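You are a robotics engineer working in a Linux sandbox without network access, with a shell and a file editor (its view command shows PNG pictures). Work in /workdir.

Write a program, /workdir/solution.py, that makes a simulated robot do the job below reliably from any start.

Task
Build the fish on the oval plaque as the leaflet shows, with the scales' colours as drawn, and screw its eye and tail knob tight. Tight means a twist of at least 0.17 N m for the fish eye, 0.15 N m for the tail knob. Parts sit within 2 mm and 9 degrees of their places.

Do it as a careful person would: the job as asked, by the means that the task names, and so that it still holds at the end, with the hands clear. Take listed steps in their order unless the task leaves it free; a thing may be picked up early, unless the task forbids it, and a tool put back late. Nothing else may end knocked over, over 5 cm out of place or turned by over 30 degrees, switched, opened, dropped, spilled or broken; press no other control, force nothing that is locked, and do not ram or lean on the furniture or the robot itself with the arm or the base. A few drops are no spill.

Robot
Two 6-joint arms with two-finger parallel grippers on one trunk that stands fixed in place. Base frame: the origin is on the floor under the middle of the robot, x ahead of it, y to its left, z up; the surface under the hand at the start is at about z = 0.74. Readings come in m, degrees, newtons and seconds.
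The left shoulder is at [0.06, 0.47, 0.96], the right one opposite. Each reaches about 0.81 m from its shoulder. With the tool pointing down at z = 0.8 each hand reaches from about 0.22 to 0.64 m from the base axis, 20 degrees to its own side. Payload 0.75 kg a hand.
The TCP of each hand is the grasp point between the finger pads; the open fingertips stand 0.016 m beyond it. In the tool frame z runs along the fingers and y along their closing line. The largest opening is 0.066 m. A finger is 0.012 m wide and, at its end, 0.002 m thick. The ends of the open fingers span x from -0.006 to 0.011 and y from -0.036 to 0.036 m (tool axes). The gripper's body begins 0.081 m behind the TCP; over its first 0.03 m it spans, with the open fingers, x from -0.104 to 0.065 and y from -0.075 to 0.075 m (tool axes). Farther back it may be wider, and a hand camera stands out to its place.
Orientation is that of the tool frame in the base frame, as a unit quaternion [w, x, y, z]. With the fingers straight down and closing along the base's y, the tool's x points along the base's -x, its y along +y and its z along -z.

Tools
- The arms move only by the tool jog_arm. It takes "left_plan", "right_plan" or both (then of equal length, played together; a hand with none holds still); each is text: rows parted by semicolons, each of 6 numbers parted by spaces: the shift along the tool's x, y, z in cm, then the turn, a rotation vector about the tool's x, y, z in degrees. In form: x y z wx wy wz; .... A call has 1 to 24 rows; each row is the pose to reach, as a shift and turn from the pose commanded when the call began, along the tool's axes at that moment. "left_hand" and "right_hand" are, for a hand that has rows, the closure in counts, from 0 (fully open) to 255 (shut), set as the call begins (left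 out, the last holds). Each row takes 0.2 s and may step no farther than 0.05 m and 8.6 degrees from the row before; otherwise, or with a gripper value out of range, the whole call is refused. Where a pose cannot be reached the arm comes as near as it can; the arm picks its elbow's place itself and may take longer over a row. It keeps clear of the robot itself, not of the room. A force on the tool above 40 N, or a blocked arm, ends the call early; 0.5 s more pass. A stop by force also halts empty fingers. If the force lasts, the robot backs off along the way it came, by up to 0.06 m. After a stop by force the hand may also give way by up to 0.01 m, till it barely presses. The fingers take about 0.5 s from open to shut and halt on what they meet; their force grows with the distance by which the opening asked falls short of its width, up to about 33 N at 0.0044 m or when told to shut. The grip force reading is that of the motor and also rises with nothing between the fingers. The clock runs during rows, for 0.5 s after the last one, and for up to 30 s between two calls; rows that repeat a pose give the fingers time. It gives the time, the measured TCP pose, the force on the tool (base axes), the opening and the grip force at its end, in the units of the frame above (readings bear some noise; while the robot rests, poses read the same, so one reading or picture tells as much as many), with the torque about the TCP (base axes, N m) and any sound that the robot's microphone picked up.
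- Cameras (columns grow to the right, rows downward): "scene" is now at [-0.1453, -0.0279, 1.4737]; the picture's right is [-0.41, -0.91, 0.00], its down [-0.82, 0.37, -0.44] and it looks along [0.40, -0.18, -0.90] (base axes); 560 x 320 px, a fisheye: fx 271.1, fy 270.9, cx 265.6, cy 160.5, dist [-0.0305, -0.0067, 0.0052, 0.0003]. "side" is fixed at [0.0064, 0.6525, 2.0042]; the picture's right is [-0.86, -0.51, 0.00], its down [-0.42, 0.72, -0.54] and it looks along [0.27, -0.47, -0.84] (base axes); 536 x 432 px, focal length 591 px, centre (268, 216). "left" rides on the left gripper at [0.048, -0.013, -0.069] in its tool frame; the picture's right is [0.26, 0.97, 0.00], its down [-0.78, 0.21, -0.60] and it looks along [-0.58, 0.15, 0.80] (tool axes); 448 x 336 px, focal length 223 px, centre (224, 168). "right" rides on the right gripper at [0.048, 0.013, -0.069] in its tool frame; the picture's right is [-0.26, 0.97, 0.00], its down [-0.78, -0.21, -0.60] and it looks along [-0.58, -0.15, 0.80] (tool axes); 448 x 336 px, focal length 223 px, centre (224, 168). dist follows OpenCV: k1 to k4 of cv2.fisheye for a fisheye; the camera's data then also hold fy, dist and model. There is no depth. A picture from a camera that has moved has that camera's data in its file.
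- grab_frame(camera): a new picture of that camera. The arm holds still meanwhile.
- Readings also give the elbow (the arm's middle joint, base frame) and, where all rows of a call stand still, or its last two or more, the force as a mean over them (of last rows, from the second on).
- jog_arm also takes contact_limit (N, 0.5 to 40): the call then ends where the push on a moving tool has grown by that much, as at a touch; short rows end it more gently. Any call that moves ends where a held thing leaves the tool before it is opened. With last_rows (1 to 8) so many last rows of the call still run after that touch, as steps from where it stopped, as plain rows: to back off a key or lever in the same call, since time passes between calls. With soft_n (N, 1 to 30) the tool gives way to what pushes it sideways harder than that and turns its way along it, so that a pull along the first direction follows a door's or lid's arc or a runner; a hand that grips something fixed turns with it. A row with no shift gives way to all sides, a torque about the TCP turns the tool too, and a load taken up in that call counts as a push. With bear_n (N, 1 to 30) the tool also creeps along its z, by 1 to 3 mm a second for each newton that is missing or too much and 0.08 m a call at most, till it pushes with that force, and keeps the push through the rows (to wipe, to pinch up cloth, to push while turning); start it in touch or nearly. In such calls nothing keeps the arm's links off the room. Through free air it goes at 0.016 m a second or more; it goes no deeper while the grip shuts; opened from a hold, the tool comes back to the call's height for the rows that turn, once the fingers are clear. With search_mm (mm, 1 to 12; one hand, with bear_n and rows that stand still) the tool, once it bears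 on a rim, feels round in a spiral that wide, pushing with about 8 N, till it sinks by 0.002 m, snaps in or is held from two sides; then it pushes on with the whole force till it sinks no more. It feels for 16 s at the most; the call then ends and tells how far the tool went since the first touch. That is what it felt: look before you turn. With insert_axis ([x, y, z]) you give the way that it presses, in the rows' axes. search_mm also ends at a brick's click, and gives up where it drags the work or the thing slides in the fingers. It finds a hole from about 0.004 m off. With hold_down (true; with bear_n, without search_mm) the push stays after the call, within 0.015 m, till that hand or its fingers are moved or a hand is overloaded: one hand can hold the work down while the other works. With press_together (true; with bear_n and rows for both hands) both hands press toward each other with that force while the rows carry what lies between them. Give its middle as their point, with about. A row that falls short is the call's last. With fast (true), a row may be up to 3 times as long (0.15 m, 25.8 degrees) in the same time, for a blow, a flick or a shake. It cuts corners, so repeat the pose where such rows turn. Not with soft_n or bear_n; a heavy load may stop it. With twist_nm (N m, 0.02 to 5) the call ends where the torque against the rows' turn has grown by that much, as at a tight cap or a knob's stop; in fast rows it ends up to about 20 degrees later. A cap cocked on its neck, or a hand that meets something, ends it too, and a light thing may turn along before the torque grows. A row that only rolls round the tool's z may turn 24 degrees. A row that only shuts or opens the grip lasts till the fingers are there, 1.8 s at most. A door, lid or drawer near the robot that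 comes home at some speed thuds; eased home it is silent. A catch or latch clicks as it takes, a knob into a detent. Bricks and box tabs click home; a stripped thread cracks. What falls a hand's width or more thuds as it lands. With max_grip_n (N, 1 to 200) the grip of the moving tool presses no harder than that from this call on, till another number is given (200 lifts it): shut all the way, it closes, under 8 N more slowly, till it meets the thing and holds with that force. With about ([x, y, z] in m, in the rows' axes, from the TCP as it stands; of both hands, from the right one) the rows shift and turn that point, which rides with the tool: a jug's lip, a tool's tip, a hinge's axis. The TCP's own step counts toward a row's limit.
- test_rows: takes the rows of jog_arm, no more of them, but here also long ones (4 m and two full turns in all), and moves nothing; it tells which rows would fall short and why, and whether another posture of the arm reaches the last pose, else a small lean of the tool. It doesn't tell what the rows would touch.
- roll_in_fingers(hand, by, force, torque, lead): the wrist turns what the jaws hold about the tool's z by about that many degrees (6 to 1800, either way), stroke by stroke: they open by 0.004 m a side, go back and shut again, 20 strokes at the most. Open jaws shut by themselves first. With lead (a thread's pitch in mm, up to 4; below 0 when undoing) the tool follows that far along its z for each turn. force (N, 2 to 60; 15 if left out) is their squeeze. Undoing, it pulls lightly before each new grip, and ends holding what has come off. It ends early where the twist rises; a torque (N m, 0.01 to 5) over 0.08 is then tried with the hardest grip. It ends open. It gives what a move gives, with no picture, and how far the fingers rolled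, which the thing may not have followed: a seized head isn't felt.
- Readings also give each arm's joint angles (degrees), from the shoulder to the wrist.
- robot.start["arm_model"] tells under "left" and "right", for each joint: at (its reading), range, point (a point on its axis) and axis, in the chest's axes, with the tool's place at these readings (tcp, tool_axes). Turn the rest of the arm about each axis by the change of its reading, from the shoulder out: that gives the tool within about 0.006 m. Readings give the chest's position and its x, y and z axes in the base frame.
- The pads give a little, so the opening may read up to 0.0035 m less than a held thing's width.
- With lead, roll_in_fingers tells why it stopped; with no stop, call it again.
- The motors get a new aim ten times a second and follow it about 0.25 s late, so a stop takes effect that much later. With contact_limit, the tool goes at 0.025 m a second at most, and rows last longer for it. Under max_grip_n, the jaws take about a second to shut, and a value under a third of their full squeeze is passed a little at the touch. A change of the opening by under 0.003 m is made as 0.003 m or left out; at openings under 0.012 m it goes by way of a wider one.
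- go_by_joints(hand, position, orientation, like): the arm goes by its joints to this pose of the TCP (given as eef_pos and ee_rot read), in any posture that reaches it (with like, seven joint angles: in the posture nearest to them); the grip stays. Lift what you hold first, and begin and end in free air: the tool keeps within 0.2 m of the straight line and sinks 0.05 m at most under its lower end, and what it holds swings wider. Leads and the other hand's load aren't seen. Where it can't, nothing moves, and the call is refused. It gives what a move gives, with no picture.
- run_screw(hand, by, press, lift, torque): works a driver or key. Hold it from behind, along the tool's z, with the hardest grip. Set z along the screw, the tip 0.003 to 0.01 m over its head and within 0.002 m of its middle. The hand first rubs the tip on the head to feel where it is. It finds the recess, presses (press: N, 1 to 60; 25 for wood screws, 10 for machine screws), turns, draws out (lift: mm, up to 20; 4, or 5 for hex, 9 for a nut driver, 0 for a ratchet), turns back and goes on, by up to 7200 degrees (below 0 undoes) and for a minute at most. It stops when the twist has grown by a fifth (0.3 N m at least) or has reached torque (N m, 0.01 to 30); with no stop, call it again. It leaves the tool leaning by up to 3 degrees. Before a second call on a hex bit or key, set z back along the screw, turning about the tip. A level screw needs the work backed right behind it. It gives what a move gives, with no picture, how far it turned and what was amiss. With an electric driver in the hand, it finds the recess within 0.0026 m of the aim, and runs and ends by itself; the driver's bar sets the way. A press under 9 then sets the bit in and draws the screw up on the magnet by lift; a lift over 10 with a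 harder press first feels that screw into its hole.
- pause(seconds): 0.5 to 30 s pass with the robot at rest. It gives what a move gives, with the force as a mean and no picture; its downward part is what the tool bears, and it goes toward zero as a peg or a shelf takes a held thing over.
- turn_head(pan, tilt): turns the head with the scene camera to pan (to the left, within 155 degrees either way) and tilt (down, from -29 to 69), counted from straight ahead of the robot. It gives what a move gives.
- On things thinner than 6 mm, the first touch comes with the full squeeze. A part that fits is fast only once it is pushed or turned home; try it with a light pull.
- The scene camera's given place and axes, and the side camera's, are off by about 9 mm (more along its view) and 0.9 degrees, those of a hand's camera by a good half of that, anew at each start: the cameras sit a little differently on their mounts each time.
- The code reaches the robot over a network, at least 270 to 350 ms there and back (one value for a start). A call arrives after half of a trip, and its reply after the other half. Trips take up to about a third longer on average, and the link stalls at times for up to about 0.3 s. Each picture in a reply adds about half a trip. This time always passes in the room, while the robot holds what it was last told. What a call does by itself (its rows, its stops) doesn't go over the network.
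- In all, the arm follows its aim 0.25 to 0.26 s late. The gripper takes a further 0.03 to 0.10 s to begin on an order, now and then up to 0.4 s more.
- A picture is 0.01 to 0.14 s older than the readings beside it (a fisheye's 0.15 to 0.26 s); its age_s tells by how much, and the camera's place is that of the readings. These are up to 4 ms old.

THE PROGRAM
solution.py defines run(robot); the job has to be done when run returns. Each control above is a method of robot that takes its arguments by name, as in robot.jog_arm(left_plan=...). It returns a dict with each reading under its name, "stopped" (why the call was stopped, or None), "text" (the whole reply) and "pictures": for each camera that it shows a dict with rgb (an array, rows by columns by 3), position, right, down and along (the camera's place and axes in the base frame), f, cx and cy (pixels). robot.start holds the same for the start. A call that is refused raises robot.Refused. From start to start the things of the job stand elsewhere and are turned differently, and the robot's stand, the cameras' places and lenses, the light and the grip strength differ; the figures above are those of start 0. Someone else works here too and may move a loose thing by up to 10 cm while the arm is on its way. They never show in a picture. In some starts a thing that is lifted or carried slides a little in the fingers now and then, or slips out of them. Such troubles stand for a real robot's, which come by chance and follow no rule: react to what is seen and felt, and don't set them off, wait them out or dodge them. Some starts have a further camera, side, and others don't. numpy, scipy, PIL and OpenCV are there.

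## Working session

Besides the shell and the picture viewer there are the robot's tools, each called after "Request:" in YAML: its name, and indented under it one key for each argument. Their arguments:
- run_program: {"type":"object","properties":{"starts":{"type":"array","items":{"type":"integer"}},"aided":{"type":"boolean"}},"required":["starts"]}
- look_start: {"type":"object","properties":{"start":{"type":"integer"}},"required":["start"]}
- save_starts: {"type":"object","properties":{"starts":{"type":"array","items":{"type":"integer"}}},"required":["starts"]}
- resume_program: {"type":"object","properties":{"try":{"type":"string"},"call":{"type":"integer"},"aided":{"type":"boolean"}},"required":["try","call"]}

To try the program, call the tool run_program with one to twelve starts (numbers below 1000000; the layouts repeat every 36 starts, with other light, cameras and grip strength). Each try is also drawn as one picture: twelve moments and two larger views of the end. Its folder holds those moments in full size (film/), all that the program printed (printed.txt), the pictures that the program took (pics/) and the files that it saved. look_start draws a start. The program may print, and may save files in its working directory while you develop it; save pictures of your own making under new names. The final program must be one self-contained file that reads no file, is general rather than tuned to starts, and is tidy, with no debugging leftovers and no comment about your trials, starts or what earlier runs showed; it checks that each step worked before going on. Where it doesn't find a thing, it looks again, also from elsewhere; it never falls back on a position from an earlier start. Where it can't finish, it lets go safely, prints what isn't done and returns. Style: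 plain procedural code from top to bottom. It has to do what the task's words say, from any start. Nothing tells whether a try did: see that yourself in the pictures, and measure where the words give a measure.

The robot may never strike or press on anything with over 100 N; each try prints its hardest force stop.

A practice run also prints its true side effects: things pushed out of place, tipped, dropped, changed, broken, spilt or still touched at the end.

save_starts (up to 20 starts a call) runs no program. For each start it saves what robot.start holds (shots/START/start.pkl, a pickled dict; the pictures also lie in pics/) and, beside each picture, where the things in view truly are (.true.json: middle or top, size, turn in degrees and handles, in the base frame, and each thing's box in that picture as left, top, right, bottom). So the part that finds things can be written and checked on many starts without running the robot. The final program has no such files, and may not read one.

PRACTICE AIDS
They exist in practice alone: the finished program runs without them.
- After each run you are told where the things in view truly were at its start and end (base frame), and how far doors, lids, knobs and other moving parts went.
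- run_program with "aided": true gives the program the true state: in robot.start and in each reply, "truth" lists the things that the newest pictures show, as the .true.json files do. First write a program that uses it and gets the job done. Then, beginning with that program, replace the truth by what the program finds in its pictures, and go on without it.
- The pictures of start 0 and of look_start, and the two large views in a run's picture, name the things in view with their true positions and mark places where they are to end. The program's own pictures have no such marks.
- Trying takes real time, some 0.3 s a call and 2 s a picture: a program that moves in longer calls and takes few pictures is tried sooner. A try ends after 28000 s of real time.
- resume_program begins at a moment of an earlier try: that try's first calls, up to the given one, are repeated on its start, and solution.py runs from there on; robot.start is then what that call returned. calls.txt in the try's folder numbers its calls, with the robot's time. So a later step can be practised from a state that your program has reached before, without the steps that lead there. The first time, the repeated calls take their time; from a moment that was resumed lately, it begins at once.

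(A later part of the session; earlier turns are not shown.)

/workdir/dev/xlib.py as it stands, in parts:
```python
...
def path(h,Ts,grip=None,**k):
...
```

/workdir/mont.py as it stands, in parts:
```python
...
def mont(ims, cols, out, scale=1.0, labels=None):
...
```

Request:
run_program:
  starts: [103,104,105,106,107,108,109,110,111,112,113,114]

```text
start 103: the program ran to its end; ended at 1756 s after 894 calls; force stops 0; side effects: none; picture: runs/033_start103/film.png
truly, at the start (base frame, m): oval plaque middle [0.338, -0.121, 0.764], turned -90.0 degrees; fish tail middle [0.482, -0.379, 0.748], turned -92.0 degrees; fish fin middle [0.403, -0.584, 0.749], turned -27.0 degrees; fish fin middle [0.61, -0.476, 0.749], turned 164.0 degrees; teal fish scale middle [0.232, 0.309, 0.75], turned 88.0 degrees; red fish scale middle [0.468, 0.284, 0.75], turned 102.0 degrees; red fish scale middle [0.388, 0.403, 0.75], turned 164.0 degrees; white fish scale middle [0.459, 0.13, 0.751], turned -105.0 degrees; teal fish scale middle [0.533, -0.066, 0.75], turned 97.0 degrees; white fish scale middle [0.531, 0.183, 0.75], turned 1.0 degrees; teal fish scale middle [0.389, 0.158, 0.75], turned -20.0 degrees; red fish scale middle [0.307, 0.229, 0.751], turned -56.0 degrees; red fish scale middle [0.464, 0.214, 0.75], turned 155.0 degrees; teal fish scale middle [0.554, 0.108, 0.75], turned 76.0 degrees; red fish scale middle [0.536, 0.348, 0.75], turned 166.0 degrees; white fish scale middle [0.344, 0.328, 0.75], turned 132.0 degrees
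truly, at the end (base frame, m): oval plaque middle [0.328, -0.127, 0.764], turned -91.0 degrees; fish tail middle [0.33, -0.031, 0.764], turned -91.0 degrees; fish fin middle [0.403, -0.097, 0.765], turned 39.0 degrees; fish fin middle [0.254, -0.094, 0.765], turned 139.0 degrees; teal fish scale middle [0.387, -0.165, 0.766], turned -89.0 degrees; red fish scale middle [0.348, -0.164, 0.766], turned -88.0 degrees; red fish scale middle [0.307, -0.164, 0.766], turned -91.0 degrees; white fish scale middle [0.368, -0.142, 0.766], turned -93.0 degrees; teal fish scale middle [0.328, -0.095, 0.766], turned -91.0 degrees; white fish scale middle [0.327, -0.187, 0.766], turned -91.0 degrees; teal fish scale middle [0.328, -0.141, 0.766], turned -90.0 degrees; red fish scale middle [0.348, -0.118, 0.766], turned -91.0 degrees; red fish scale middle [0.308, -0.118, 0.766], turned -91.0 degrees; teal fish scale middle [0.267, -0.163, 0.766], turned -90.0 degrees; red fish scale middle [0.367, -0.188, 0.766], turned -91.0 degrees; white fish scale middle [0.288, -0.14, 0.766], turned -91.0 degrees
The fish is built: tail knob at 0.24 N m, eye at 0.26 N m

start 104: the program ran to its end; ended at 1463 s after 751 calls; force stops 0; side effects: none; picture: runs/033_start104/film.png
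truly, at the start (base frame, m): oval plaque middle [0.375, -0.248, 0.764], turned -90.0 degrees; fish tail middle [0.453, -0.508, 0.748], turned -88.0 degrees; fish fin middle [0.47, -0.713, 0.749], turned 101.0 degrees; fish fin middle [0.225, -0.731, 0.749], turned 102.0 degrees; teal fish scale middle [0.55, 0.071, 0.75], turned -170.0 degrees; red fish scale middle [0.326, 0.231, 0.75], turned 10.0 degrees; red fish scale middle [0.329, 0.032, 0.75], turned -116.0 degrees; white fish scale middle [0.575, -0.186, 0.75], turned 103.0 degrees; teal fish scale middle [0.546, -0.109, 0.75], turned -2.0 degrees; white fish scale middle [0.604, 0.218, 0.75], turned 43.0 degrees; teal fish scale middle [0.506, 0.0, 0.75], turned -148.0 degrees; red fish scale middle [0.253, 0.039, 0.751], turned -67.0 degrees; red fish scale middle [0.254, 0.164, 0.75], turned 161.0 degrees; teal fish scale middle [0.353, -0.034, 0.75], turned 173.0 degrees; red fish scale middle [0.399, 0.256, 0.75], turned 163.0 degrees; white fish scale middle [0.435, 0.076, 0.75], turned -37.0 degrees
truly, at the end (base frame, m): oval plaque middle [0.369, -0.252, 0.764], turned -91.0 degrees; fish tail middle [0.37, -0.156, 0.764], turned -91.0 degrees; fish fin middle [0.444, -0.222, 0.765], turned 40.0 degrees; fish fin middle [0.295, -0.22, 0.765], turned 139.0 degrees; teal fish scale middle [0.308, -0.289, 0.766], turned -90.0 degrees; red fish scale middle [0.348, -0.289, 0.766], turned -91.0 degrees; red fish scale middle [0.389, -0.244, 0.766], turned -91.0 degrees; white fish scale middle [0.409, -0.267, 0.766], turned -91.0 degrees; teal fish scale middle [0.368, -0.266, 0.766], turned -90.0 degrees; white fish scale middle [0.368, -0.312, 0.766], turned -90.0 degrees; teal fish scale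 middle [0.429, -0.29, 0.766], turned -91.0 degrees; red fish scale middle [0.349, -0.243, 0.766], turned -91.0 degrees; red fish scale middle [0.328, -0.312, 0.766], turned -91.0 degrees; teal fish scale middle [0.369, -0.22, 0.766], turned -91.0 degrees; red fish scale middle [0.408, -0.313, 0.766], turned -90.0 degrees; white fish scale middle [0.329, -0.266, 0.766], turned -91.0 degrees
The fish is built: tail knob at 0.20 N m, eye at 0.29 N m

start 105: the program ran to its end; ended at 1703 s after 832 calls; force stops 0; side effects: none; picture: runs/033_start105/film.png
truly, at the start (base frame, m): oval plaque middle [0.418, -0.217, 0.764], turned -89.0 degrees; fish tail middle [0.431, -0.497, 0.748], turned 14.0 degrees; fish fin middle [0.588, -0.495, 0.749], turned 155.0 degrees; fish fin middle [0.428, -0.633, 0.749], turned -1.0 degrees; teal fish scale middle [0.223, 0.023, 0.75], turned -59.0 degrees; red fish scale middle [0.329, 0.327, 0.75], turned -143.0 degrees; red fish scale middle [0.437, 0.288, 0.75], turned -9.0 degrees; white fish scale middle [0.539, 0.208, 0.75], turned 74.0 degrees; teal fish scale middle [0.457, 0.127, 0.75], turned -131.0 degrees; white fish scale middle [0.269, 0.093, 0.75], turned -98.0 degrees; teal fish scale middle [0.582, 0.084, 0.75], turned -91.0 degrees; red fish scale middle [0.34, 0.106, 0.75], turned 81.0 degrees; red fish scale middle [0.259, 0.209, 0.75], turned -114.0 degrees; teal fish scale middle [0.412, 0.028, 0.751], turned -136.0 degrees; red fish scale middle [0.332, 0.007, 0.751], turned -82.0 degrees; white fish scale middle [0.513, 0.021, 0.75], turned -109.0 degrees
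truly, at the end (base frame, m): oval plaque middle [0.411, -0.221, 0.764], turned -90.0 degrees; fish tail middle [0.411, -0.125, 0.764], turned -90.0 degrees; fish fin middle [0.336, -0.19, 0.765], turned 140.0 degrees; fish fin middle [0.485, -0.19, 0.765], turned 40.0 degrees; teal fish scale middle [0.411, -0.235, 0.766], turned -89.0 degrees; red fish scale middle [0.451, -0.281, 0.766], turned -90.0 degrees; red fish scale middle [0.391, -0.258, 0.766], turned -90.0 degrees; white fish scale middle [0.371, -0.235, 0.766], turned -90.0 degrees; teal fish scale middle [0.471, -0.258, 0.766], turned -90.0 degrees; white fish scale middle [0.451, -0.235, 0.766], turned -89.0 degrees; teal fish scale middle [0.351, -0.259, 0.766], turned -91.0 degrees; red fish scale middle [0.391, -0.213, 0.766], turned -89.0 degrees; red fish scale middle [0.371, -0.281, 0.766], turned -90.0 degrees; teal fish scale middle [0.411, -0.189, 0.766], turned -89.0 degrees; red fish scale middle [0.431, -0.212, 0.766], turned -89.0 degrees; white fish scale middle [0.411, -0.281, 0.766], turned -90.0 degrees
The fish is built: tail knob at 0.24 N m, eye at 0.27 N m

start 106: the program ran to its end; ended at 1687 s after 890 calls; force stops 0; side effects: none; picture: runs/033_start106/film.png
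truly, at the start (base frame, m): oval plaque middle [0.425, -0.148, 0.764], turned -90.0 degrees; fish tail middle [0.487, -0.413, 0.748], turned -176.0 degrees; fish fin middle [0.513, -0.532, 0.749], turned 22.0 degrees; fish fin middle [0.618, -0.488, 0.749], turned -85.0 degrees; teal fish scale middle [0.642, 0.161, 0.75], turned 10.0 degrees; red fish scale middle [0.451, 0.299, 0.75], turned -42.0 degrees; red fish scale middle [0.353, 0.13, 0.75], turned -4.0 degrees; white fish scale middle [0.439, 0.067, 0.75], turned 176.0 degrees; teal fish scale middle [0.551, 0.099, 0.751], turned -85.0 degrees; white fish scale middle [0.6, 0.019, 0.75], turned 138.0 degrees; teal fish scale middle [0.573, 0.253, 0.75], turned 92.0 degrees; red fish scale middle [0.327, 0.356, 0.75], turned -118.0 degrees; red fish scale middle [0.317, 0.236, 0.751], turned -105.0 degrees; teal fish scale middle [0.408, 0.218, 0.75], turned 105.0 degrees; red fish scale middle [0.472, 0.374, 0.75], turned 15.0 degrees; white fish scale middle [0.434, 0.133, 0.751], turned -40.0 degrees
truly, at the end (base frame, m): oval plaque middle [0.421, -0.15, 0.764], turned -89.0 degrees; fish tail middle [0.419, -0.054, 0.764], turned -89.0 degrees; fish fin middle [0.495, -0.118, 0.765], turned 41.0 degrees; fish fin middle [0.345, -0.12, 0.765], turned 141.0 degrees; teal fish scale middle [0.361, -0.189, 0.766], turned -89.0 degrees; red fish scale middle [0.401, -0.188, 0.766], turned -88.0 degrees; red fish scale middle [0.401, -0.142, 0.766], turned -90.0 degrees; white fish scale middle [0.461, -0.164, 0.766], turned -89.0 degrees; teal fish scale middle [0.481, -0.187, 0.766], turned -89.0 degrees; white fish scale middle [0.422, -0.211, 0.766], turned -89.0 degrees; teal fish scale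 middle [0.421, -0.165, 0.766], turned -89.0 degrees; red fish scale middle [0.461, -0.21, 0.766], turned -90.0 degrees; red fish scale middle [0.441, -0.187, 0.766], turned -89.0 degrees; teal fish scale middle [0.42, -0.118, 0.766], turned -90.0 degrees; red fish scale middle [0.382, -0.211, 0.766], turned -90.0 degrees; white fish scale middle [0.381, -0.165, 0.766], turned -89.0 degrees
The fish is built: tail knob at 0.22 N m, eye at 0.34 N m

start 107: the program ran to its end; ended at 1867 s after 966 calls; force stops 0; side effects: none; picture: runs/033_start107/film.png
truly, at the start (base frame, m): oval plaque middle [0.425, -0.248, 0.764], turned -90.0 degrees; fish tail middle [0.52, -0.512, 0.748], turned -157.0 degrees; fish fin middle [0.659, -0.528, 0.749], turned 134.0 degrees; fish fin middle [0.574, -0.651, 0.749], turned 127.0 degrees; teal fish scale middle [0.531, 0.258, 0.75], turned -6.0 degrees; red fish scale middle [0.342, 0.211, 0.75], turned 6.0 degrees; red fish scale middle [0.266, 0.077, 0.751], turned -123.0 degrees; white fish scale middle [0.366, -0.029, 0.75], turned -164.0 degrees; teal fish scale middle [0.38, 0.128, 0.75], turned 130.0 degrees; white fish scale middle [0.35, 0.043, 0.751], turned -111.0 degrees; teal fish scale middle [0.623, 0.197, 0.75], turned 101.0 degrees; red fish scale middle [0.559, -0.009, 0.75], turned 64.0 degrees; red fish scale middle [0.409, 0.264, 0.75], turned 1.0 degrees; teal fish scale middle [0.442, 0.031, 0.75], turned 132.0 degrees; red fish scale middle [0.485, 0.105, 0.75], turned -48.0 degrees; white fish scale middle [0.458, 0.189, 0.75], turned 119.0 degrees
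truly, at the end (base frame, m): oval plaque middle [0.411, -0.257, 0.764], turned -88.0 degrees; fish tail middle [0.408, -0.161, 0.764], turned -88.0 degrees; fish fin middle [0.335, -0.229, 0.765], turned 142.0 degrees; fish fin middle [0.484, -0.224, 0.765], turned 42.0 degrees; teal fish scale middle [0.472, -0.293, 0.766], turned -88.0 degrees; red fish scale middle [0.432, -0.294, 0.766], turned -88.0 degrees; red fish scale middle [0.39, -0.249, 0.766], turned -88.0 degrees; white fish scale middle [0.451, -0.27, 0.766], turned -88.0 degrees; teal fish scale middle [0.411, -0.271, 0.766], turned -88.0 degrees; white fish scale middle [0.371, -0.273, 0.766], turned -88.0 degrees; teal fish scale middle [0.352, -0.296, 0.766], turned -88.0 degrees; red fish scale middle [0.452, -0.316, 0.766], turned -88.0 degrees; red fish scale middle [0.392, -0.295, 0.766], turned -88.0 degrees; teal fish scale middle [0.41, -0.226, 0.766], turned -88.0 degrees; red fish scale middle [0.373, -0.319, 0.766], turned -88.0 degrees; white fish scale middle [0.413, -0.317, 0.766], turned -88.0 degrees
The fish is built: tail knob at 0.23 N m, eye at 0.27 N m

start 108: the program ran to its end; ended at 1609 s after 856 calls; force stops 0; side effects: none; picture: runs/033_start108/film.png
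truly, at the start (base frame, m): oval plaque middle [0.405, -0.175, 0.764], turned -92.0 degrees; fish tail middle [0.645, -0.545, 0.748], turned 109.0 degrees; fish fin middle [0.64, -0.416, 0.749], turned -16.0 degrees; fish fin middle [0.342, -0.626, 0.749], turned -139.0 degrees; teal fish scale middle [0.307, 0.258, 0.75], turned 129.0 degrees; red fish scale middle [0.505, 0.243, 0.75], turned -140.0 degrees; red fish scale middle [0.56, 0.321, 0.75], turned -23.0 degrees; white fish scale middle [0.593, -0.125, 0.75], turned -141.0 degrees; teal fish scale middle [0.492, 0.111, 0.75], turned 59.0 degrees; white fish scale middle [0.563, 0.144, 0.75], turned 166.0 degrees; teal fish scale middle [0.371, 0.398, 0.75], turned -22.0 degrees; red fish scale middle [0.3, 0.142, 0.75], turned -115.0 degrees; red fish scale middle [0.434, 0.209, 0.75], turned -85.0 degrees; teal fish scale middle [0.414, 0.097, 0.75], turned -119.0 degrees; red fish scale middle [0.592, -0.03, 0.75], turned -164.0 degrees; white fish scale middle [0.417, 0.327, 0.75], turned 22.0 degrees
truly, at the end (base frame, m): oval plaque middle [0.399, -0.178, 0.764], turned -91.0 degrees; fish tail middle [0.4, -0.083, 0.764], turned -91.0 degrees; fish fin middle [0.325, -0.146, 0.765], turned 139.0 degrees; fish fin middle [0.474, -0.148, 0.765], turned 39.0 degrees; teal fish scale middle [0.398, -0.193, 0.766], turned -91.0 degrees; red fish scale middle [0.378, -0.215, 0.766], turned -91.0 degrees; red fish scale middle [0.438, -0.239, 0.766], turned -91.0 degrees; white fish scale middle [0.359, -0.192, 0.766], turned -93.0 degrees; teal fish scale middle [0.458, -0.217, 0.766], turned -91.0 degrees; white fish scale middle [0.398, -0.239, 0.766], turned -91.0 degrees; teal fish scale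 middle [0.338, -0.215, 0.766], turned -91.0 degrees; red fish scale middle [0.379, -0.169, 0.766], turned -91.0 degrees; red fish scale middle [0.418, -0.216, 0.766], turned -91.0 degrees; teal fish scale middle [0.399, -0.147, 0.766], turned -91.0 degrees; red fish scale middle [0.358, -0.238, 0.766], turned -91.0 degrees; white fish scale middle [0.438, -0.193, 0.766], turned -91.0 degrees
The fish is built: tail knob at 0.25 N m, eye at 0.26 N m

start 109: the program ran to its end; ended at 1566 s after 827 calls; force stops 0; side effects: none; picture: runs/033_start109/film.png
truly, at the start (base frame, m): oval plaque middle [0.375, -0.248, 0.764], turned -90.0 degrees; fish tail middle [0.531, -0.577, 0.748], turned 68.0 degrees; fish fin middle [0.519, -0.732, 0.749], turned 41.0 degrees; fish fin middle [0.409, -0.743, 0.749], turned 25.0 degrees; teal fish scale middle [0.492, 0.259, 0.75], turned 64.0 degrees; red fish scale middle [0.415, 0.272, 0.75], turned 160.0 degrees; red fish scale middle [0.334, 0.104, 0.75], turned 89.0 degrees; white fish scale middle [0.4, -0.024, 0.751], turned -92.0 degrees; teal fish scale middle [0.469, 0.023, 0.751], turned -41.0 degrees; white fish scale middle [0.265, 0.05, 0.75], turned 168.0 degrees; teal fish scale middle [0.471, 0.114, 0.75], turned -74.0 degrees; red fish scale middle [0.334, 0.226, 0.75], turned -138.0 degrees; red fish scale middle [0.242, 0.123, 0.75], turned -18.0 degrees; teal fish scale middle [0.55, 0.086, 0.75], turned 81.0 degrees; red fish scale middle [0.334, 0.026, 0.751], turned -63.0 degrees; white fish scale middle [0.398, 0.138, 0.75], turned -110.0 degrees
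truly, at the end (base frame, m): oval plaque middle [0.372, -0.25, 0.764], turned -90.0 degrees; fish tail middle [0.371, -0.154, 0.764], turned -90.0 degrees; fish fin middle [0.446, -0.219, 0.765], turned 40.0 degrees; fish fin middle [0.297, -0.219, 0.765], turned 140.0 degrees; teal fish scale middle [0.432, -0.287, 0.766], turned -90.0 degrees; red fish scale middle [0.412, -0.31, 0.766], turned -90.0 degrees; red fish scale middle [0.392, -0.287, 0.766], turned -90.0 degrees; white fish scale middle [0.412, -0.264, 0.766], turned -90.0 degrees; teal fish scale middle [0.371, -0.218, 0.766], turned -90.0 degrees; white fish scale middle [0.332, -0.264, 0.766], turned -89.0 degrees; teal fish scale middle [0.371, -0.264, 0.766], turned -90.0 degrees; red fish scale middle [0.352, -0.287, 0.766], turned -90.0 degrees; red fish scale middle [0.332, -0.31, 0.766], turned -90.0 degrees; teal fish scale middle [0.312, -0.287, 0.766], turned -89.0 degrees; red fish scale middle [0.391, -0.241, 0.766], turned -90.0 degrees; white fish scale middle [0.372, -0.31, 0.766], turned -91.0 degrees
The fish is built: tail knob at 0.21 N m, eye at 0.28 N m

start 110: the program ran to its end; ended at 1605 s after 834 calls; force stops 0; side effects: none; picture: runs/033_start110/film.png
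truly, at the start (base frame, m): oval plaque middle [0.417, -0.209, 0.764], turned -87.0 degrees; fish tail middle [0.465, -0.476, 0.748], turned 70.0 degrees; fish fin middle [0.242, -0.636, 0.749], turned -97.0 degrees; fish fin middle [0.506, -0.638, 0.749], turned -149.0 degrees; teal fish scale middle [0.233, -0.035, 0.75], turned -119.0 degrees; red fish scale middle [0.427, 0.313, 0.75], turned -108.0 degrees; red fish scale middle [0.212, 0.185, 0.751], turned -114.0 degrees; white fish scale middle [0.481, 0.081, 0.75], turned 87.0 degrees; teal fish scale middle [0.599, 0.233, 0.75], turned 38.0 degrees; white fish scale middle [0.344, 0.034, 0.751], turned -73.0 degrees; teal fish scale middle [0.417, 0.045, 0.75], turned 75.0 degrees; red fish scale middle [0.218, 0.11, 0.751], turned -67.0 degrees; red fish scale middle [0.283, 0.232, 0.75], turned -72.0 degrees; teal fish scale middle [0.553, 0.132, 0.75], turned -103.0 degrees; red fish scale middle [0.551, 0.034, 0.75], turned 157.0 degrees; white fish scale middle [0.291, 0.343, 0.75], turned 166.0 degrees
truly, at the end (base frame, m): oval plaque middle [0.412, -0.212, 0.764], turned -86.0 degrees; fish tail middle [0.407, -0.116, 0.764], turned -86.0 degrees; fish fin middle [0.336, -0.186, 0.765], turned 144.0 degrees; fish fin middle [0.485, -0.177, 0.765], turned 44.0 degrees; teal fish scale middle [0.41, -0.181, 0.766], turned -86.0 degrees; red fish scale middle [0.435, -0.248, 0.766], turned -87.0 degrees; red fish scale middle [0.456, -0.27, 0.766], turned -86.0 degrees; white fish scale middle [0.416, -0.273, 0.766], turned -87.0 degrees; teal fish scale middle [0.474, -0.246, 0.766], turned -86.0 degrees; white fish scale middle [0.453, -0.225, 0.766], turned -87.0 degrees; teal fish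 scale middle [0.413, -0.227, 0.766], turned -86.0 degrees; red fish scale middle [0.394, -0.251, 0.766], turned -87.0 degrees; red fish scale middle [0.392, -0.205, 0.766], turned -87.0 degrees; teal fish scale middle [0.355, -0.253, 0.766], turned -87.0 degrees; red fish scale middle [0.376, -0.275, 0.766], turned -87.0 degrees; white fish scale middle [0.374, -0.229, 0.766], turned -87.0 degrees
The fish is built: tail knob at 0.22 N m, eye at 0.30 N m

start 111: the program ran to its end; ended at 1672 s after 852 calls; force stops 0; side effects: none; picture: runs/033_start111/film.png
truly, at the start (base frame, m): oval plaque middle [0.425, -0.148, 0.764], turned -90.0 degrees; fish tail middle [0.662, -0.469, 0.748], turned -159.0 degrees; fish fin middle [0.525, -0.61, 0.749], turned -92.0 degrees; fish fin middle [0.404, -0.65, 0.749], turned -24.0 degrees; teal fish scale middle [0.333, 0.41, 0.75], turned 25.0 degrees; red fish scale middle [0.349, 0.131, 0.75], turned 3.0 degrees; red fish scale middle [0.615, 0.106, 0.75], turned -40.0 degrees; white fish scale middle [0.637, 0.207, 0.75], turned 92.0 degrees; teal fish scale middle [0.568, 0.298, 0.75], turned 138.0 degrees; white fish scale middle [0.521, 0.401, 0.75], turned 1.0 degrees; teal fish scale middle [0.44, 0.248, 0.75], turned -119.0 degrees; red fish scale middle [0.307, 0.21, 0.75], turned 44.0 degrees; red fish scale middle [0.422, 0.132, 0.75], turned 87.0 degrees; teal fish scale middle [0.489, 0.073, 0.75], turned 179.0 degrees; red fish scale middle [0.349, 0.339, 0.75], turned -155.0 degrees; white fish scale middle [0.522, 0.145, 0.75], turned 170.0 degrees
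truly, at the end (base frame, m): oval plaque middle [0.414, -0.156, 0.764], turned -87.0 degrees; fish tail middle [0.409, -0.061, 0.764], turned -88.0 degrees; fish fin middle [0.487, -0.122, 0.765], turned 43.0 degrees; fish fin middle [0.337, -0.129, 0.765], turned 143.0 degrees; teal fish scale middle [0.414, -0.171, 0.766], turned -87.0 degrees; red fish scale middle [0.393, -0.149, 0.766], turned -87.0 degrees; red fish scale middle [0.376, -0.218, 0.766], turned -88.0 degrees; white fish scale middle [0.416, -0.216, 0.766], turned -87.0 degrees; teal fish scale middle [0.475, -0.191, 0.766], turned -87.0 degrees; white fish scale middle [0.375, -0.172, 0.766], turned -87.0 degrees; teal fish scale middle [0.412, -0.125, 0.766], turned -87.0 degrees; red fish scale middle [0.395, -0.194, 0.766], turned -87.0 degrees; red fish scale middle [0.435, -0.193, 0.766], turned -87.0 degrees; teal fish scale middle [0.355, -0.196, 0.766], turned -88.0 degrees; red fish scale middle [0.456, -0.215, 0.766], turned -88.0 degrees; white fish scale middle [0.454, -0.169, 0.766], turned -87.0 degrees
The fish is built: tail knob at 0.24 N m, eye at 0.23 N m

start 112: the program ran to its end; ended at 1288 s after 666 calls; force stops 0; side effects: none; picture: runs/033_start112/film.png
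truly, at the start (base frame, m): oval plaque middle [0.394, -0.403, 0.764], turned -90.0 degrees; fish tail middle [0.468, -0.691, 0.748], turned -81.0 degrees; fish fin middle [0.624, -0.711, 0.749], turned -171.0 degrees; fish fin middle [0.527, -0.861, 0.749], turned -173.0 degrees; teal fish scale middle [0.345, 0.168, 0.75], turned 97.0 degrees; red fish scale middle [0.434, 0.115, 0.75], turned -126.0 degrees; red fish scale middle [0.223, -0.077, 0.751], turned -110.0 degrees; white fish scale middle [0.395, -0.156, 0.751], turned -85.0 degrees; teal fish scale middle [0.484, -0.103, 0.75], turned -112.0 degrees; white fish scale middle [0.236, -0.009, 0.75], turned 88.0 degrees; teal fish scale middle [0.651, -0.147, 0.75], turned -43.0 degrees; red fish scale middle [0.454, -0.03, 0.75], turned 23.0 degrees; red fish scale middle [0.303, 0.009, 0.75], turned 32.0 degrees; teal fish scale middle [0.498, -0.181, 0.751], turned -99.0 degrees; red fish scale middle [0.303, -0.107, 0.75], turned -122.0 degrees; white fish scale middle [0.561, -0.1, 0.75], turned -7.0 degrees
truly, at the end (base frame, m): oval plaque middle [0.388, -0.405, 0.764], turned -90.0 degrees; fish tail middle [0.388, -0.308, 0.764], turned -91.0 degrees; fish fin middle [0.314, -0.373, 0.765], turned 139.0 degrees; fish fin middle [0.463, -0.374, 0.765], turned 39.0 degrees; teal fish scale middle [0.447, -0.443, 0.766], turned -90.0 degrees; red fish scale middle [0.347, -0.465, 0.766], turned -90.0 degrees; red fish scale middle [0.368, -0.442, 0.766], turned -88.0 degrees; white fish scale middle [0.428, -0.419, 0.766], turned -90.0 degrees; teal fish scale middle [0.388, -0.419, 0.766], turned -90.0 degrees; white fish scale middle [0.348, -0.419, 0.766], turned -88.0 degrees; teal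 fish scale middle [0.328, -0.441, 0.766], turned -90.0 degrees; red fish scale middle [0.408, -0.442, 0.766], turned -90.0 degrees; red fish scale middle [0.368, -0.396, 0.766], turned -90.0 degrees; teal fish scale middle [0.388, -0.373, 0.766], turned -90.0 degrees; red fish scale middle [0.408, -0.396, 0.766], turned -90.0 degrees; white fish scale middle [0.387, -0.465, 0.766], turned -90.0 degrees
The fish is built: tail knob at 0.20 N m, eye at 0.24 N m

start 113: the program ran to its end; ended at 2037 s after 1025 calls; force stops 0; side effects: none; picture: runs/033_start113/film.png
truly, at the start (base frame, m): oval plaque middle [0.418, -0.151, 0.764], turned -92.0 degrees; fish tail middle [0.434, -0.461, 0.748], turned -87.0 degrees; fish fin middle [0.584, -0.498, 0.749], turned 173.0 degrees; fish fin middle [0.431, -0.598, 0.749], turned 165.0 degrees; teal fish scale middle [0.32, 0.185, 0.75], turned 152.0 degrees; red fish scale middle [0.592, 0.073, 0.75], turned 179.0 degrees; red fish scale middle [0.232, 0.148, 0.751], turned -143.0 degrees; white fish scale middle [0.221, 0.299, 0.75], turned 108.0 degrees; teal fish scale middle [0.447, 0.16, 0.75], turned -168.0 degrees; white fish scale middle [0.337, 0.414, 0.75], turned 140.0 degrees; teal fish scale middle [0.617, 0.163, 0.75], turned 35.0 degrees; red fish scale middle [0.349, 0.114, 0.75], turned -92.0 degrees; red fish scale middle [0.328, 0.339, 0.75], turned 88.0 degrees; teal fish scale middle [0.446, 0.088, 0.75], turned 163.0 degrees; red fish scale middle [0.528, 0.146, 0.75], turned -17.0 degrees; white fish scale middle [0.415, 0.286, 0.75], turned 17.0 degrees
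truly, at the end (base frame, m): oval plaque middle [0.413, -0.155, 0.764], turned -91.0 degrees; fish tail middle [0.414, -0.059, 0.764], turned -91.0 degrees; fish fin middle [0.339, -0.123, 0.765], turned 139.0 degrees; fish fin middle [0.489, -0.125, 0.765], turned 39.0 degrees; teal fish scale middle [0.414, -0.123, 0.766], turned -91.0 degrees; red fish scale middle [0.372, -0.215, 0.766], turned -91.0 degrees; red fish scale middle [0.452, -0.216, 0.766], turned -92.0 degrees; white fish scale middle [0.373, -0.169, 0.766], turned -91.0 degrees; teal fish scale middle [0.473, -0.193, 0.766], turned -91.0 degrees; white fish scale middle [0.412, -0.215, 0.766], turned -91.0 degrees; teal fish scale middle [0.353, -0.191, 0.766], turned -91.0 degrees; red fish scale middle [0.393, -0.146, 0.766], turned -91.0 degrees; red fish scale middle [0.433, -0.192, 0.766], turned -91.0 degrees; teal fish scale middle [0.413, -0.169, 0.766], turned -91.0 degrees; red fish scale middle [0.393, -0.192, 0.766], turned -91.0 degrees; white fish scale middle [0.453, -0.169, 0.766], turned -91.0 degrees
The fish is built: tail knob at 0.23 N m, eye at 0.31 N m

start 114: the program ran to its end; ended at 1711 s after 912 calls; force stops 0; side effects: none; picture: runs/033_start114/film.png
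truly, at the start (base frame, m): oval plaque middle [0.375, -0.198, 0.764], turned -90.0 degrees; fish tail middle [0.499, -0.504, 0.748], turned -60.0 degrees; fish fin middle [0.584, -0.657, 0.749], turned 87.0 degrees; fish fin middle [0.34, -0.643, 0.749], turned 19.0 degrees; teal fish scale middle [0.323, 0.167, 0.751], turned -65.0 degrees; red fish scale middle [0.44, 0.302, 0.75], turned -141.0 degrees; red fish scale middle [0.266, 0.317, 0.75], turned 150.0 degrees; white fish scale middle [0.226, 0.169, 0.75], turned 21.0 degrees; teal fish scale middle [0.296, 0.245, 0.75], turned -151.0 degrees; white fish scale middle [0.318, 0.086, 0.751], turned -108.0 degrees; teal fish scale middle [0.459, 0.104, 0.751], turned -138.0 degrees; red fish scale middle [0.21, 0.045, 0.751], turned -69.0 degrees; red fish scale middle [0.285, 0.018, 0.75], turned -81.0 degrees; teal fish scale middle [0.605, 0.154, 0.75], turned -130.0 degrees; red fish scale middle [0.589, 0.077, 0.75], turned -98.0 degrees; white fish scale middle [0.47, 0.02, 0.75], turned -67.0 degrees
truly, at the end (base frame, m): oval plaque middle [0.368, -0.203, 0.764], turned -90.0 degrees; fish tail middle [0.369, -0.108, 0.764], turned -90.0 degrees; fish fin middle [0.443, -0.172, 0.765], turned 40.0 degrees; fish fin middle [0.294, -0.172, 0.765], turned 140.0 degrees; teal fish scale middle [0.369, -0.218, 0.766], turned -89.0 degrees; red fish scale middle [0.348, -0.24, 0.766], turned -90.0 degrees; red fish scale middle [0.408, -0.264, 0.766], turned -90.0 degrees; white fish scale middle [0.368, -0.264, 0.766], turned -90.0 degrees; teal fish scale middle [0.428, -0.241, 0.766], turned -90.0 degrees; white fish scale middle [0.409, -0.218, 0.766], turned -90.0 degrees; teal fish scale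 middle [0.368, -0.172, 0.766], turned -90.0 degrees; red fish scale middle [0.388, -0.241, 0.766], turned -89.0 degrees; red fish scale middle [0.388, -0.195, 0.766], turned -91.0 degrees; teal fish scale middle [0.308, -0.24, 0.766], turned -90.0 degrees; red fish scale middle [0.328, -0.263, 0.766], turned -91.0 degrees; white fish scale middle [0.328, -0.217, 0.766], turned -90.0 degrees
The fish is built: tail knob at 0.24 N m, eye at 0.37 N m
```

```bash
cd /workdir; md5sum solution.py final_033.py; ls runs | tail -15; ls runs/033_start103; ls runs/033_start103/film; tail -5 runs/033_start103/calls.txt; cat runs/033_start103/printed.txt | tail -20; ls runs/033_start103/pics | tail -5; cat mont.py
```

```text
91b200f2b2ebbca4b99f40129110ce6e  solution.py
91b200f2b2ebbca4b99f40129110ce6e  final_033.py
032_start97
032_start98
032_start99
033_start103
033_start104
033_start105
033_start106
033_start107
033_start108
033_start109
033_start110
033_start111
033_start112
033_start113
033_start114
calls.txt
film
film.png
pics
printed.txt
solution.py
00_0s.png
01_49s.png
02_125s.png
03_197s.png
04_275s.png
05_426s.png
06_592s.png
07_858s.png
08_1005s.png
09_1239s.png
10_1449s.png
11_1756s.png
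890 1746.1 s jog_arm
891 1747.8 s jog_arm
892 1749.3 s jog_arm
893 1750.5 s jog_arm
894 1755.6 s jog_arm
The fish is built: tail knob at 0.24 N m, eye at 0.26 N m
916_right.png
924_right.json
924_right.png
933_right.json
933_right.png
import cv2, numpy as np, sys
def mont(ims, cols, out, scale=1.0, labels=None):
    ims=[cv2.imread(i) if isinstance(i,str) else i for i in ims]
    if scale!=1: ims=[cv2.resize(i,None,fx=scale,fy=scale,interpolation=cv2.INTER_CUBIC if scale>1 else cv2.INTER_AREA) for i in ims]
    h=max(i.shape[0] for i in ims); w=max(i.shape[1] for i in ims)
    rows=(len(ims)+cols-1)//cols
    M=np.zeros((rows*h,cols*w,3),np.uint8)
    for k,i in enumerate(ims):
        if i.ndim==2: i=cv2.cvtColor(i,cv2.COLOR_GRAY2BGR)
        r,c=divmod(k,cols); M[r*h:r*h+i.shape[0],c*w:c*w+i.shape[1]]=i
        if labels: cv2.putText(M,str(labels[k]),(c*w+3,r*h+14),cv2.FONT_HERSHEY_SIMPLEX,0.5,(0,255,255),1)
    cv2.imwrite(out,M)
if __name__=='__main__':
    mont(sys.argv[4:],int(sys.argv[2]),sys.argv[1],float(sys.argv[3]),[s[-24:] for s in sys.argv[4:]])
```

View /workdir/runs/033_start103/film.png

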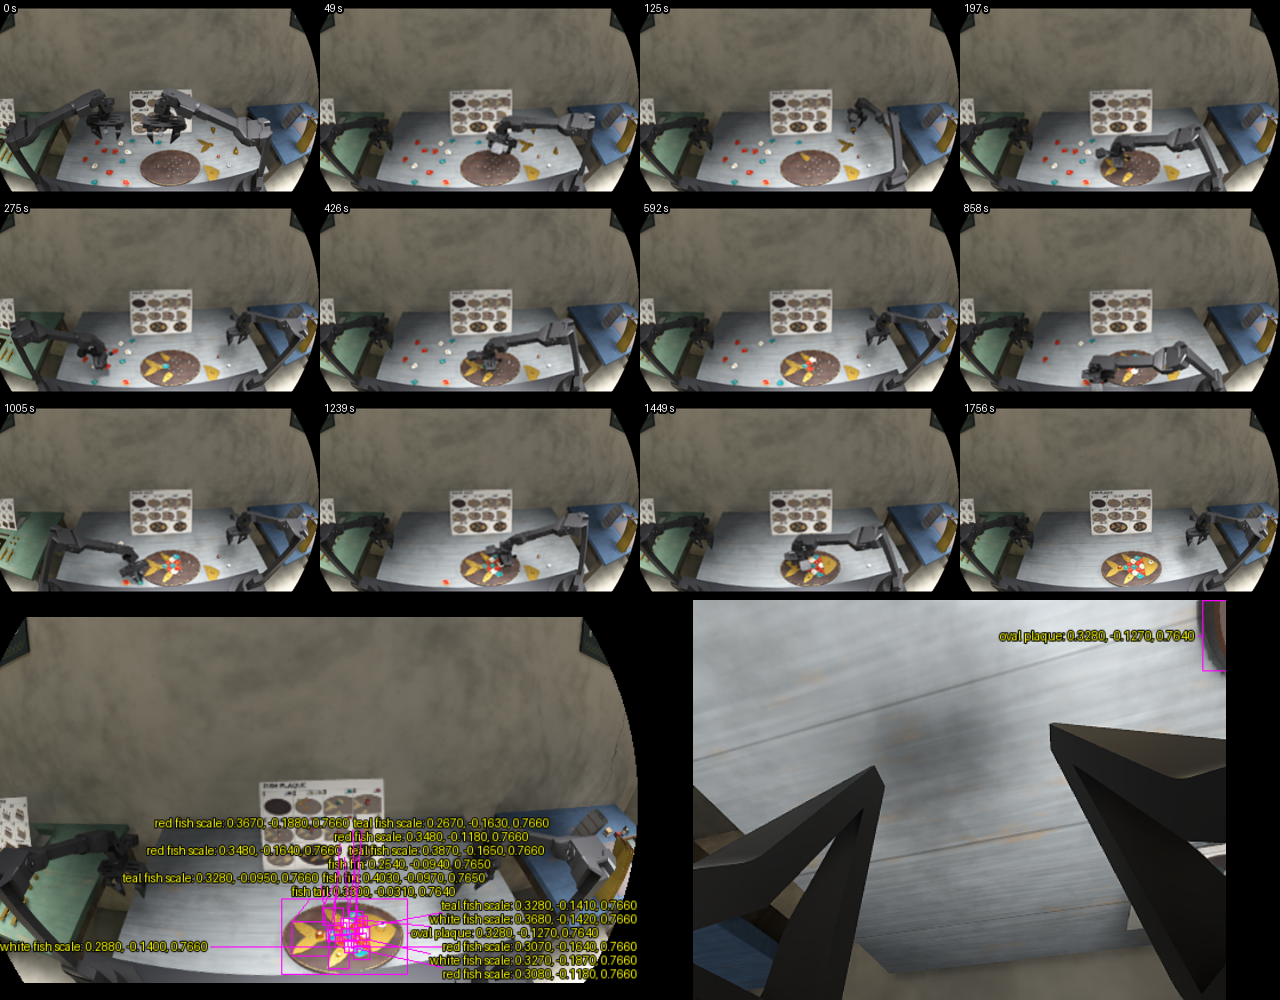

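```bash
cd /workdir; python3 -c "
import cv2
print(cv2.imread('runs/033_start103/film.png').shape, cv2.imread('runs/033_start103/film/11_1756s.png').shape)"; ls runs/033_start103/pics | grep png | tr '\n' ' '; echo; awk '{print $4}' runs/033_start103/calls.txt | sort | uniq -c; for d in runs/033_start*; do echo $d $(wc -l < $d/calls.txt) $(cat $d/printed.txt | tr '\n' '|'); done; grep -v -E '^[0-9]+ [0-9.]+ s [a-z_]+$' runs/033_start*/calls.txt | head -30
```

```text
(1000, 1280, 3) (400, 640, 3)
000_left.png 000_right.png 000_scene.png 000_side.png 005_left.png 007_left.png 009_left.png 012_left.png 014_left.png 016_left.png 020_right.png 022_right.png 025_right.png 027_right.png 029_right.png 032_right.png 034_right.png 036_right.png 039_right.png 043_right.png 045_right.png 048_right.png 050_right.png 052_right.png 055_right.png 057_right.png 060_right.png 065_right.png 067_right.png 069_right.png 073_right.png 078_right.png 082_right.png 084_right.png 086_right.png 089_right.png 094_right.png 096_right.png 098_right.png 103_right.png 108_right.png 112_right.png 114_right.png 116_right.png 122_right.png 125_right.png 127_right.png 131_right.png 134_right.png 139_right.png 144_right.png 146_right.png 148_right.png 154_right.png 156_right.png 158_right.png 162_right.png 166_right.png 171_left.png 173_left.png 175_left.png 181_left.png 187_left.png 194_right.png 196_right.png 198_right.png 203_right.png 205_right.png 207_right.png 210_right.png 215_right.png 219_left.png 221_left.png 223_left.png 228_left.png 233_left.png 240_right.png 242_right.png 244_right.png 249_right.png 251_right.png 253_right.png 258_right.png 262_right.png 266_left.png 268_left.png 271_left.png 273_left.png 275_left.png 280_left.png 286_left.png 292_right.png 294_right.png 297_right.png 301_right.png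 303_right.png 305_right.png 309_right.png 311_right.png 314_right.png 316_right.png 318_right.png 320_right.png 322_right.png 326_right.png 332_left.png 334_left.png 336_left.png 340_left.png 345_left.png 351_right.png 353_right.png 355_right.png 359_right.png 361_right.png 363_right.png 367_right.png 371_right.png 375_left.png 377_left.png 379_left.png 383_left.png 389_left.png 395_right.png 397_right.png 399_right.png 401_right.png 406_right.png 408_right.png 410_right.png 413_right.png 417_right.png 422_left.png 425_left.png 427_left.png 431_left.png 436_left.png 442_right.png 445_right.png 447_right.png 452_right.png 454_right.png 456_right.png 459_right.png 463_right.png 468_left.png 470_left.png 472_left.png 476_left.png 481_left.png 487_right.png 490_right.png 492_right.png 496_right.png 498_right.png 500_right.png 504_right.png 508_right.png 512_left.png 515_left.png 517_left.png 522_left.png 527_left.png 533_right.png 535_right.png 537_right.png 542_right.png 544_right.png 546_right.png 549_right.png 553_right.png 557_left.png 559_left.png 561_left.png 565_left.png 571_left.png 576_right.png 578_right.png 580_right.png 582_right.png 584_right.png 588_right.png 590_right.png 592_right.png 595_right.png 599_right.png 604_left.png 606_left.png 608_left.png 613_left.png 618_left.png 624_right.png 626_right.png 628_right.png 633_right.png 635_right.png 637_right.png 640_right.png 644_right.png 649_left.png 651_left.png 653_left.png 657_left.png 662_left.png 668_right.png 670_right.png 672_right.png 676_right.png 678_right.png 680_right.png 684_right.png 686_right.png 690_right.png 692_right.png 697_right.png 699_right.png 703_right.png 707_right.png 710_right.png 712_right.png 714_right.png 718_right.png 720_right.png 722_right.png 725_right.png 729_right.png 732_right.png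 735_right.png 737_right.png 741_right.png 743_right.png 745_right.png 749_right.png 751_right.png 755_right.png 758_right.png 760_right.png 762_right.png 767_right.png 769_right.png 771_right.png 776_right.png 779_right.png 785_right.png 790_right.png 796_right.png 803_right.png 812_right.png 817_right.png 823_right.png 832_right.png 855_right.png 857_right.png 859_right.png 864_right.png 866_right.png 868_right.png 872_right.png 875_right.png 884_right.png 890_right.png 896_right.png 902_right.png 908_right.png 916_right.png 924_right.png 933_right.png 
     28 go_by_joints
    263 grab_frame
    603 jog_arm
runs/033_start103 894 The fish is built: tail knob at 0.24 N m, eye at 0.26 N m|
runs/033_start104 751 The fish is built: tail knob at 0.20 N m, eye at 0.29 N m|
runs/033_start105 832 The fish is built: tail knob at 0.24 N m, eye at 0.27 N m|
runs/033_start106 890 The fish is built: tail knob at 0.22 N m, eye at 0.34 N m|
runs/033_start107 966 The fish is built: tail knob at 0.23 N m, eye at 0.27 N m|
runs/033_start108 856 The fish is built: tail knob at 0.25 N m, eye at 0.26 N m|
runs/033_start109 827 The fish is built: tail knob at 0.21 N m, eye at 0.28 N m|
runs/033_start110 834 The fish is built: tail knob at 0.22 N m, eye at 0.30 N m|
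runs/033_start111 852 The fish is built: tail knob at 0.24 N m, eye at 0.23 N m|
runs/033_start112 666 The fish is built: tail knob at 0.20 N m, eye at 0.24 N m|
runs/033_start113 1025 The fish is built: tail knob at 0.23 N m, eye at 0.31 N m|
runs/033_start114 912 The fish is built: tail knob at 0.24 N m, eye at 0.37 N m|
```

```bash
cd /workdir; cat > /tmp/endm.py <<'E'
import glob,cv2,numpy as np,sys
sys.path.insert(0,'/workdir')
from mont import mont
A=[];B=[];L=[]
for d in sorted(glob.glob('runs/033_start*')):
    A.append(cv2.imread(glob.glob(d+'/film/11_*')[0]))
    ps=sorted(glob.glob(d+'/pics/*.png'),key=lambda p:int(p.split('/')[-1].split('_')[0]))
    B.append(cv2.imread(ps[-1])); L.append(d[-3:])
mont(A,3,'v/a.png',1,L); mont(B,4,'v/b.png',1,L)
E
python3 /tmp/endm.py; grep -n "^def " solution.py | tail -60
```

```text
1427:def spot_efforts(job):
1434:def room_at_spots(job, part):
1442:def fitting_efforts(job, part, seat):
1452:def crowding(job, part, points):
1459:def plan_move(job, part, seat, failures):
1500:def gape(width):
1505:def hand_outline(width):
1512:def fingers_clear(points, grasp, width):
1517:def all_grasps(kind):
1534:def plan_righting(job, part, failures):
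1555:def resting_pose(job, arm):
1580:def viewpoint(job, arm, point, distance, turn):
1591:def look_at(job, arm, point, distance, turn):
1601:def handiest_arm(job, point):
1605:def regain_plaque(job):
1619:def missing_kinds(job):
1624:def intact(job, view):
1640:def unexplained(job, view):
1647:def check_parts(job, view):
1660:def seated(job):
1664:def is_fitted(job, kind, T):
1669:def odd_spots(job, view):
1683:def identify(pictures, cameras, spot, kinds, wood):
1703:def lies_so(job, view, part, T, fallen):
1711:def inspect(job, spot, kinds):
1728:def look_over(job, place, side, kind):
1741:def search_table(job, kind, failures):
1754:def unsunk(job, part):
1761:def sight(job, arm, part, doubt):
1769:def holds(job, arm):
1773:def measure_load(job, arm, view):
1786:def close_in(job, plan):
1808:def pick(job, plan):
1825:def release(job, arm):
1835:def set_down(job, arm, spot):
1853:def offset(job, arm, step):
1858:def over_seat(job, arm, step, height, aside=(0, 0), turn=0):
1862:def take_aim(job, arm):
1872:def hover(job, arm, step, top, aside=(0, 0)):
1879:def line_up(job, arm, step):
1889:def dab(job, arm, step, top, depth, aside=(0, 0), turn=0):
1897:def wiggle(job, arm):
1903:def slides_on(job, arm, step):
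1912:def find_peg(job, arm, step):
1930:def push_home(job, arm, step):
1944:def pose_on_seat(job, view, kind, seat, play):
1954:def is_seated(job, arm, step):
1973:def roll(job, arm, angle, per_row=23, **options):
1980:def runs_true(arm):
1985:def face_stud(job, arm, step):
1991:def catch_thread(job, arm, step):
2003:def grip_anew(job, arm, step, pad_x):
2024:def tighten(job, arm):
2035:def screw(job, arm, step):
2060:def leaflet_steps():
2072:def fit_part(job, arm, step):
2088:def put_by(job, arm, part):
2105:def next_plan(job, step, failures):
2118:def do_step(job, step):
2141:def run(robot):
```

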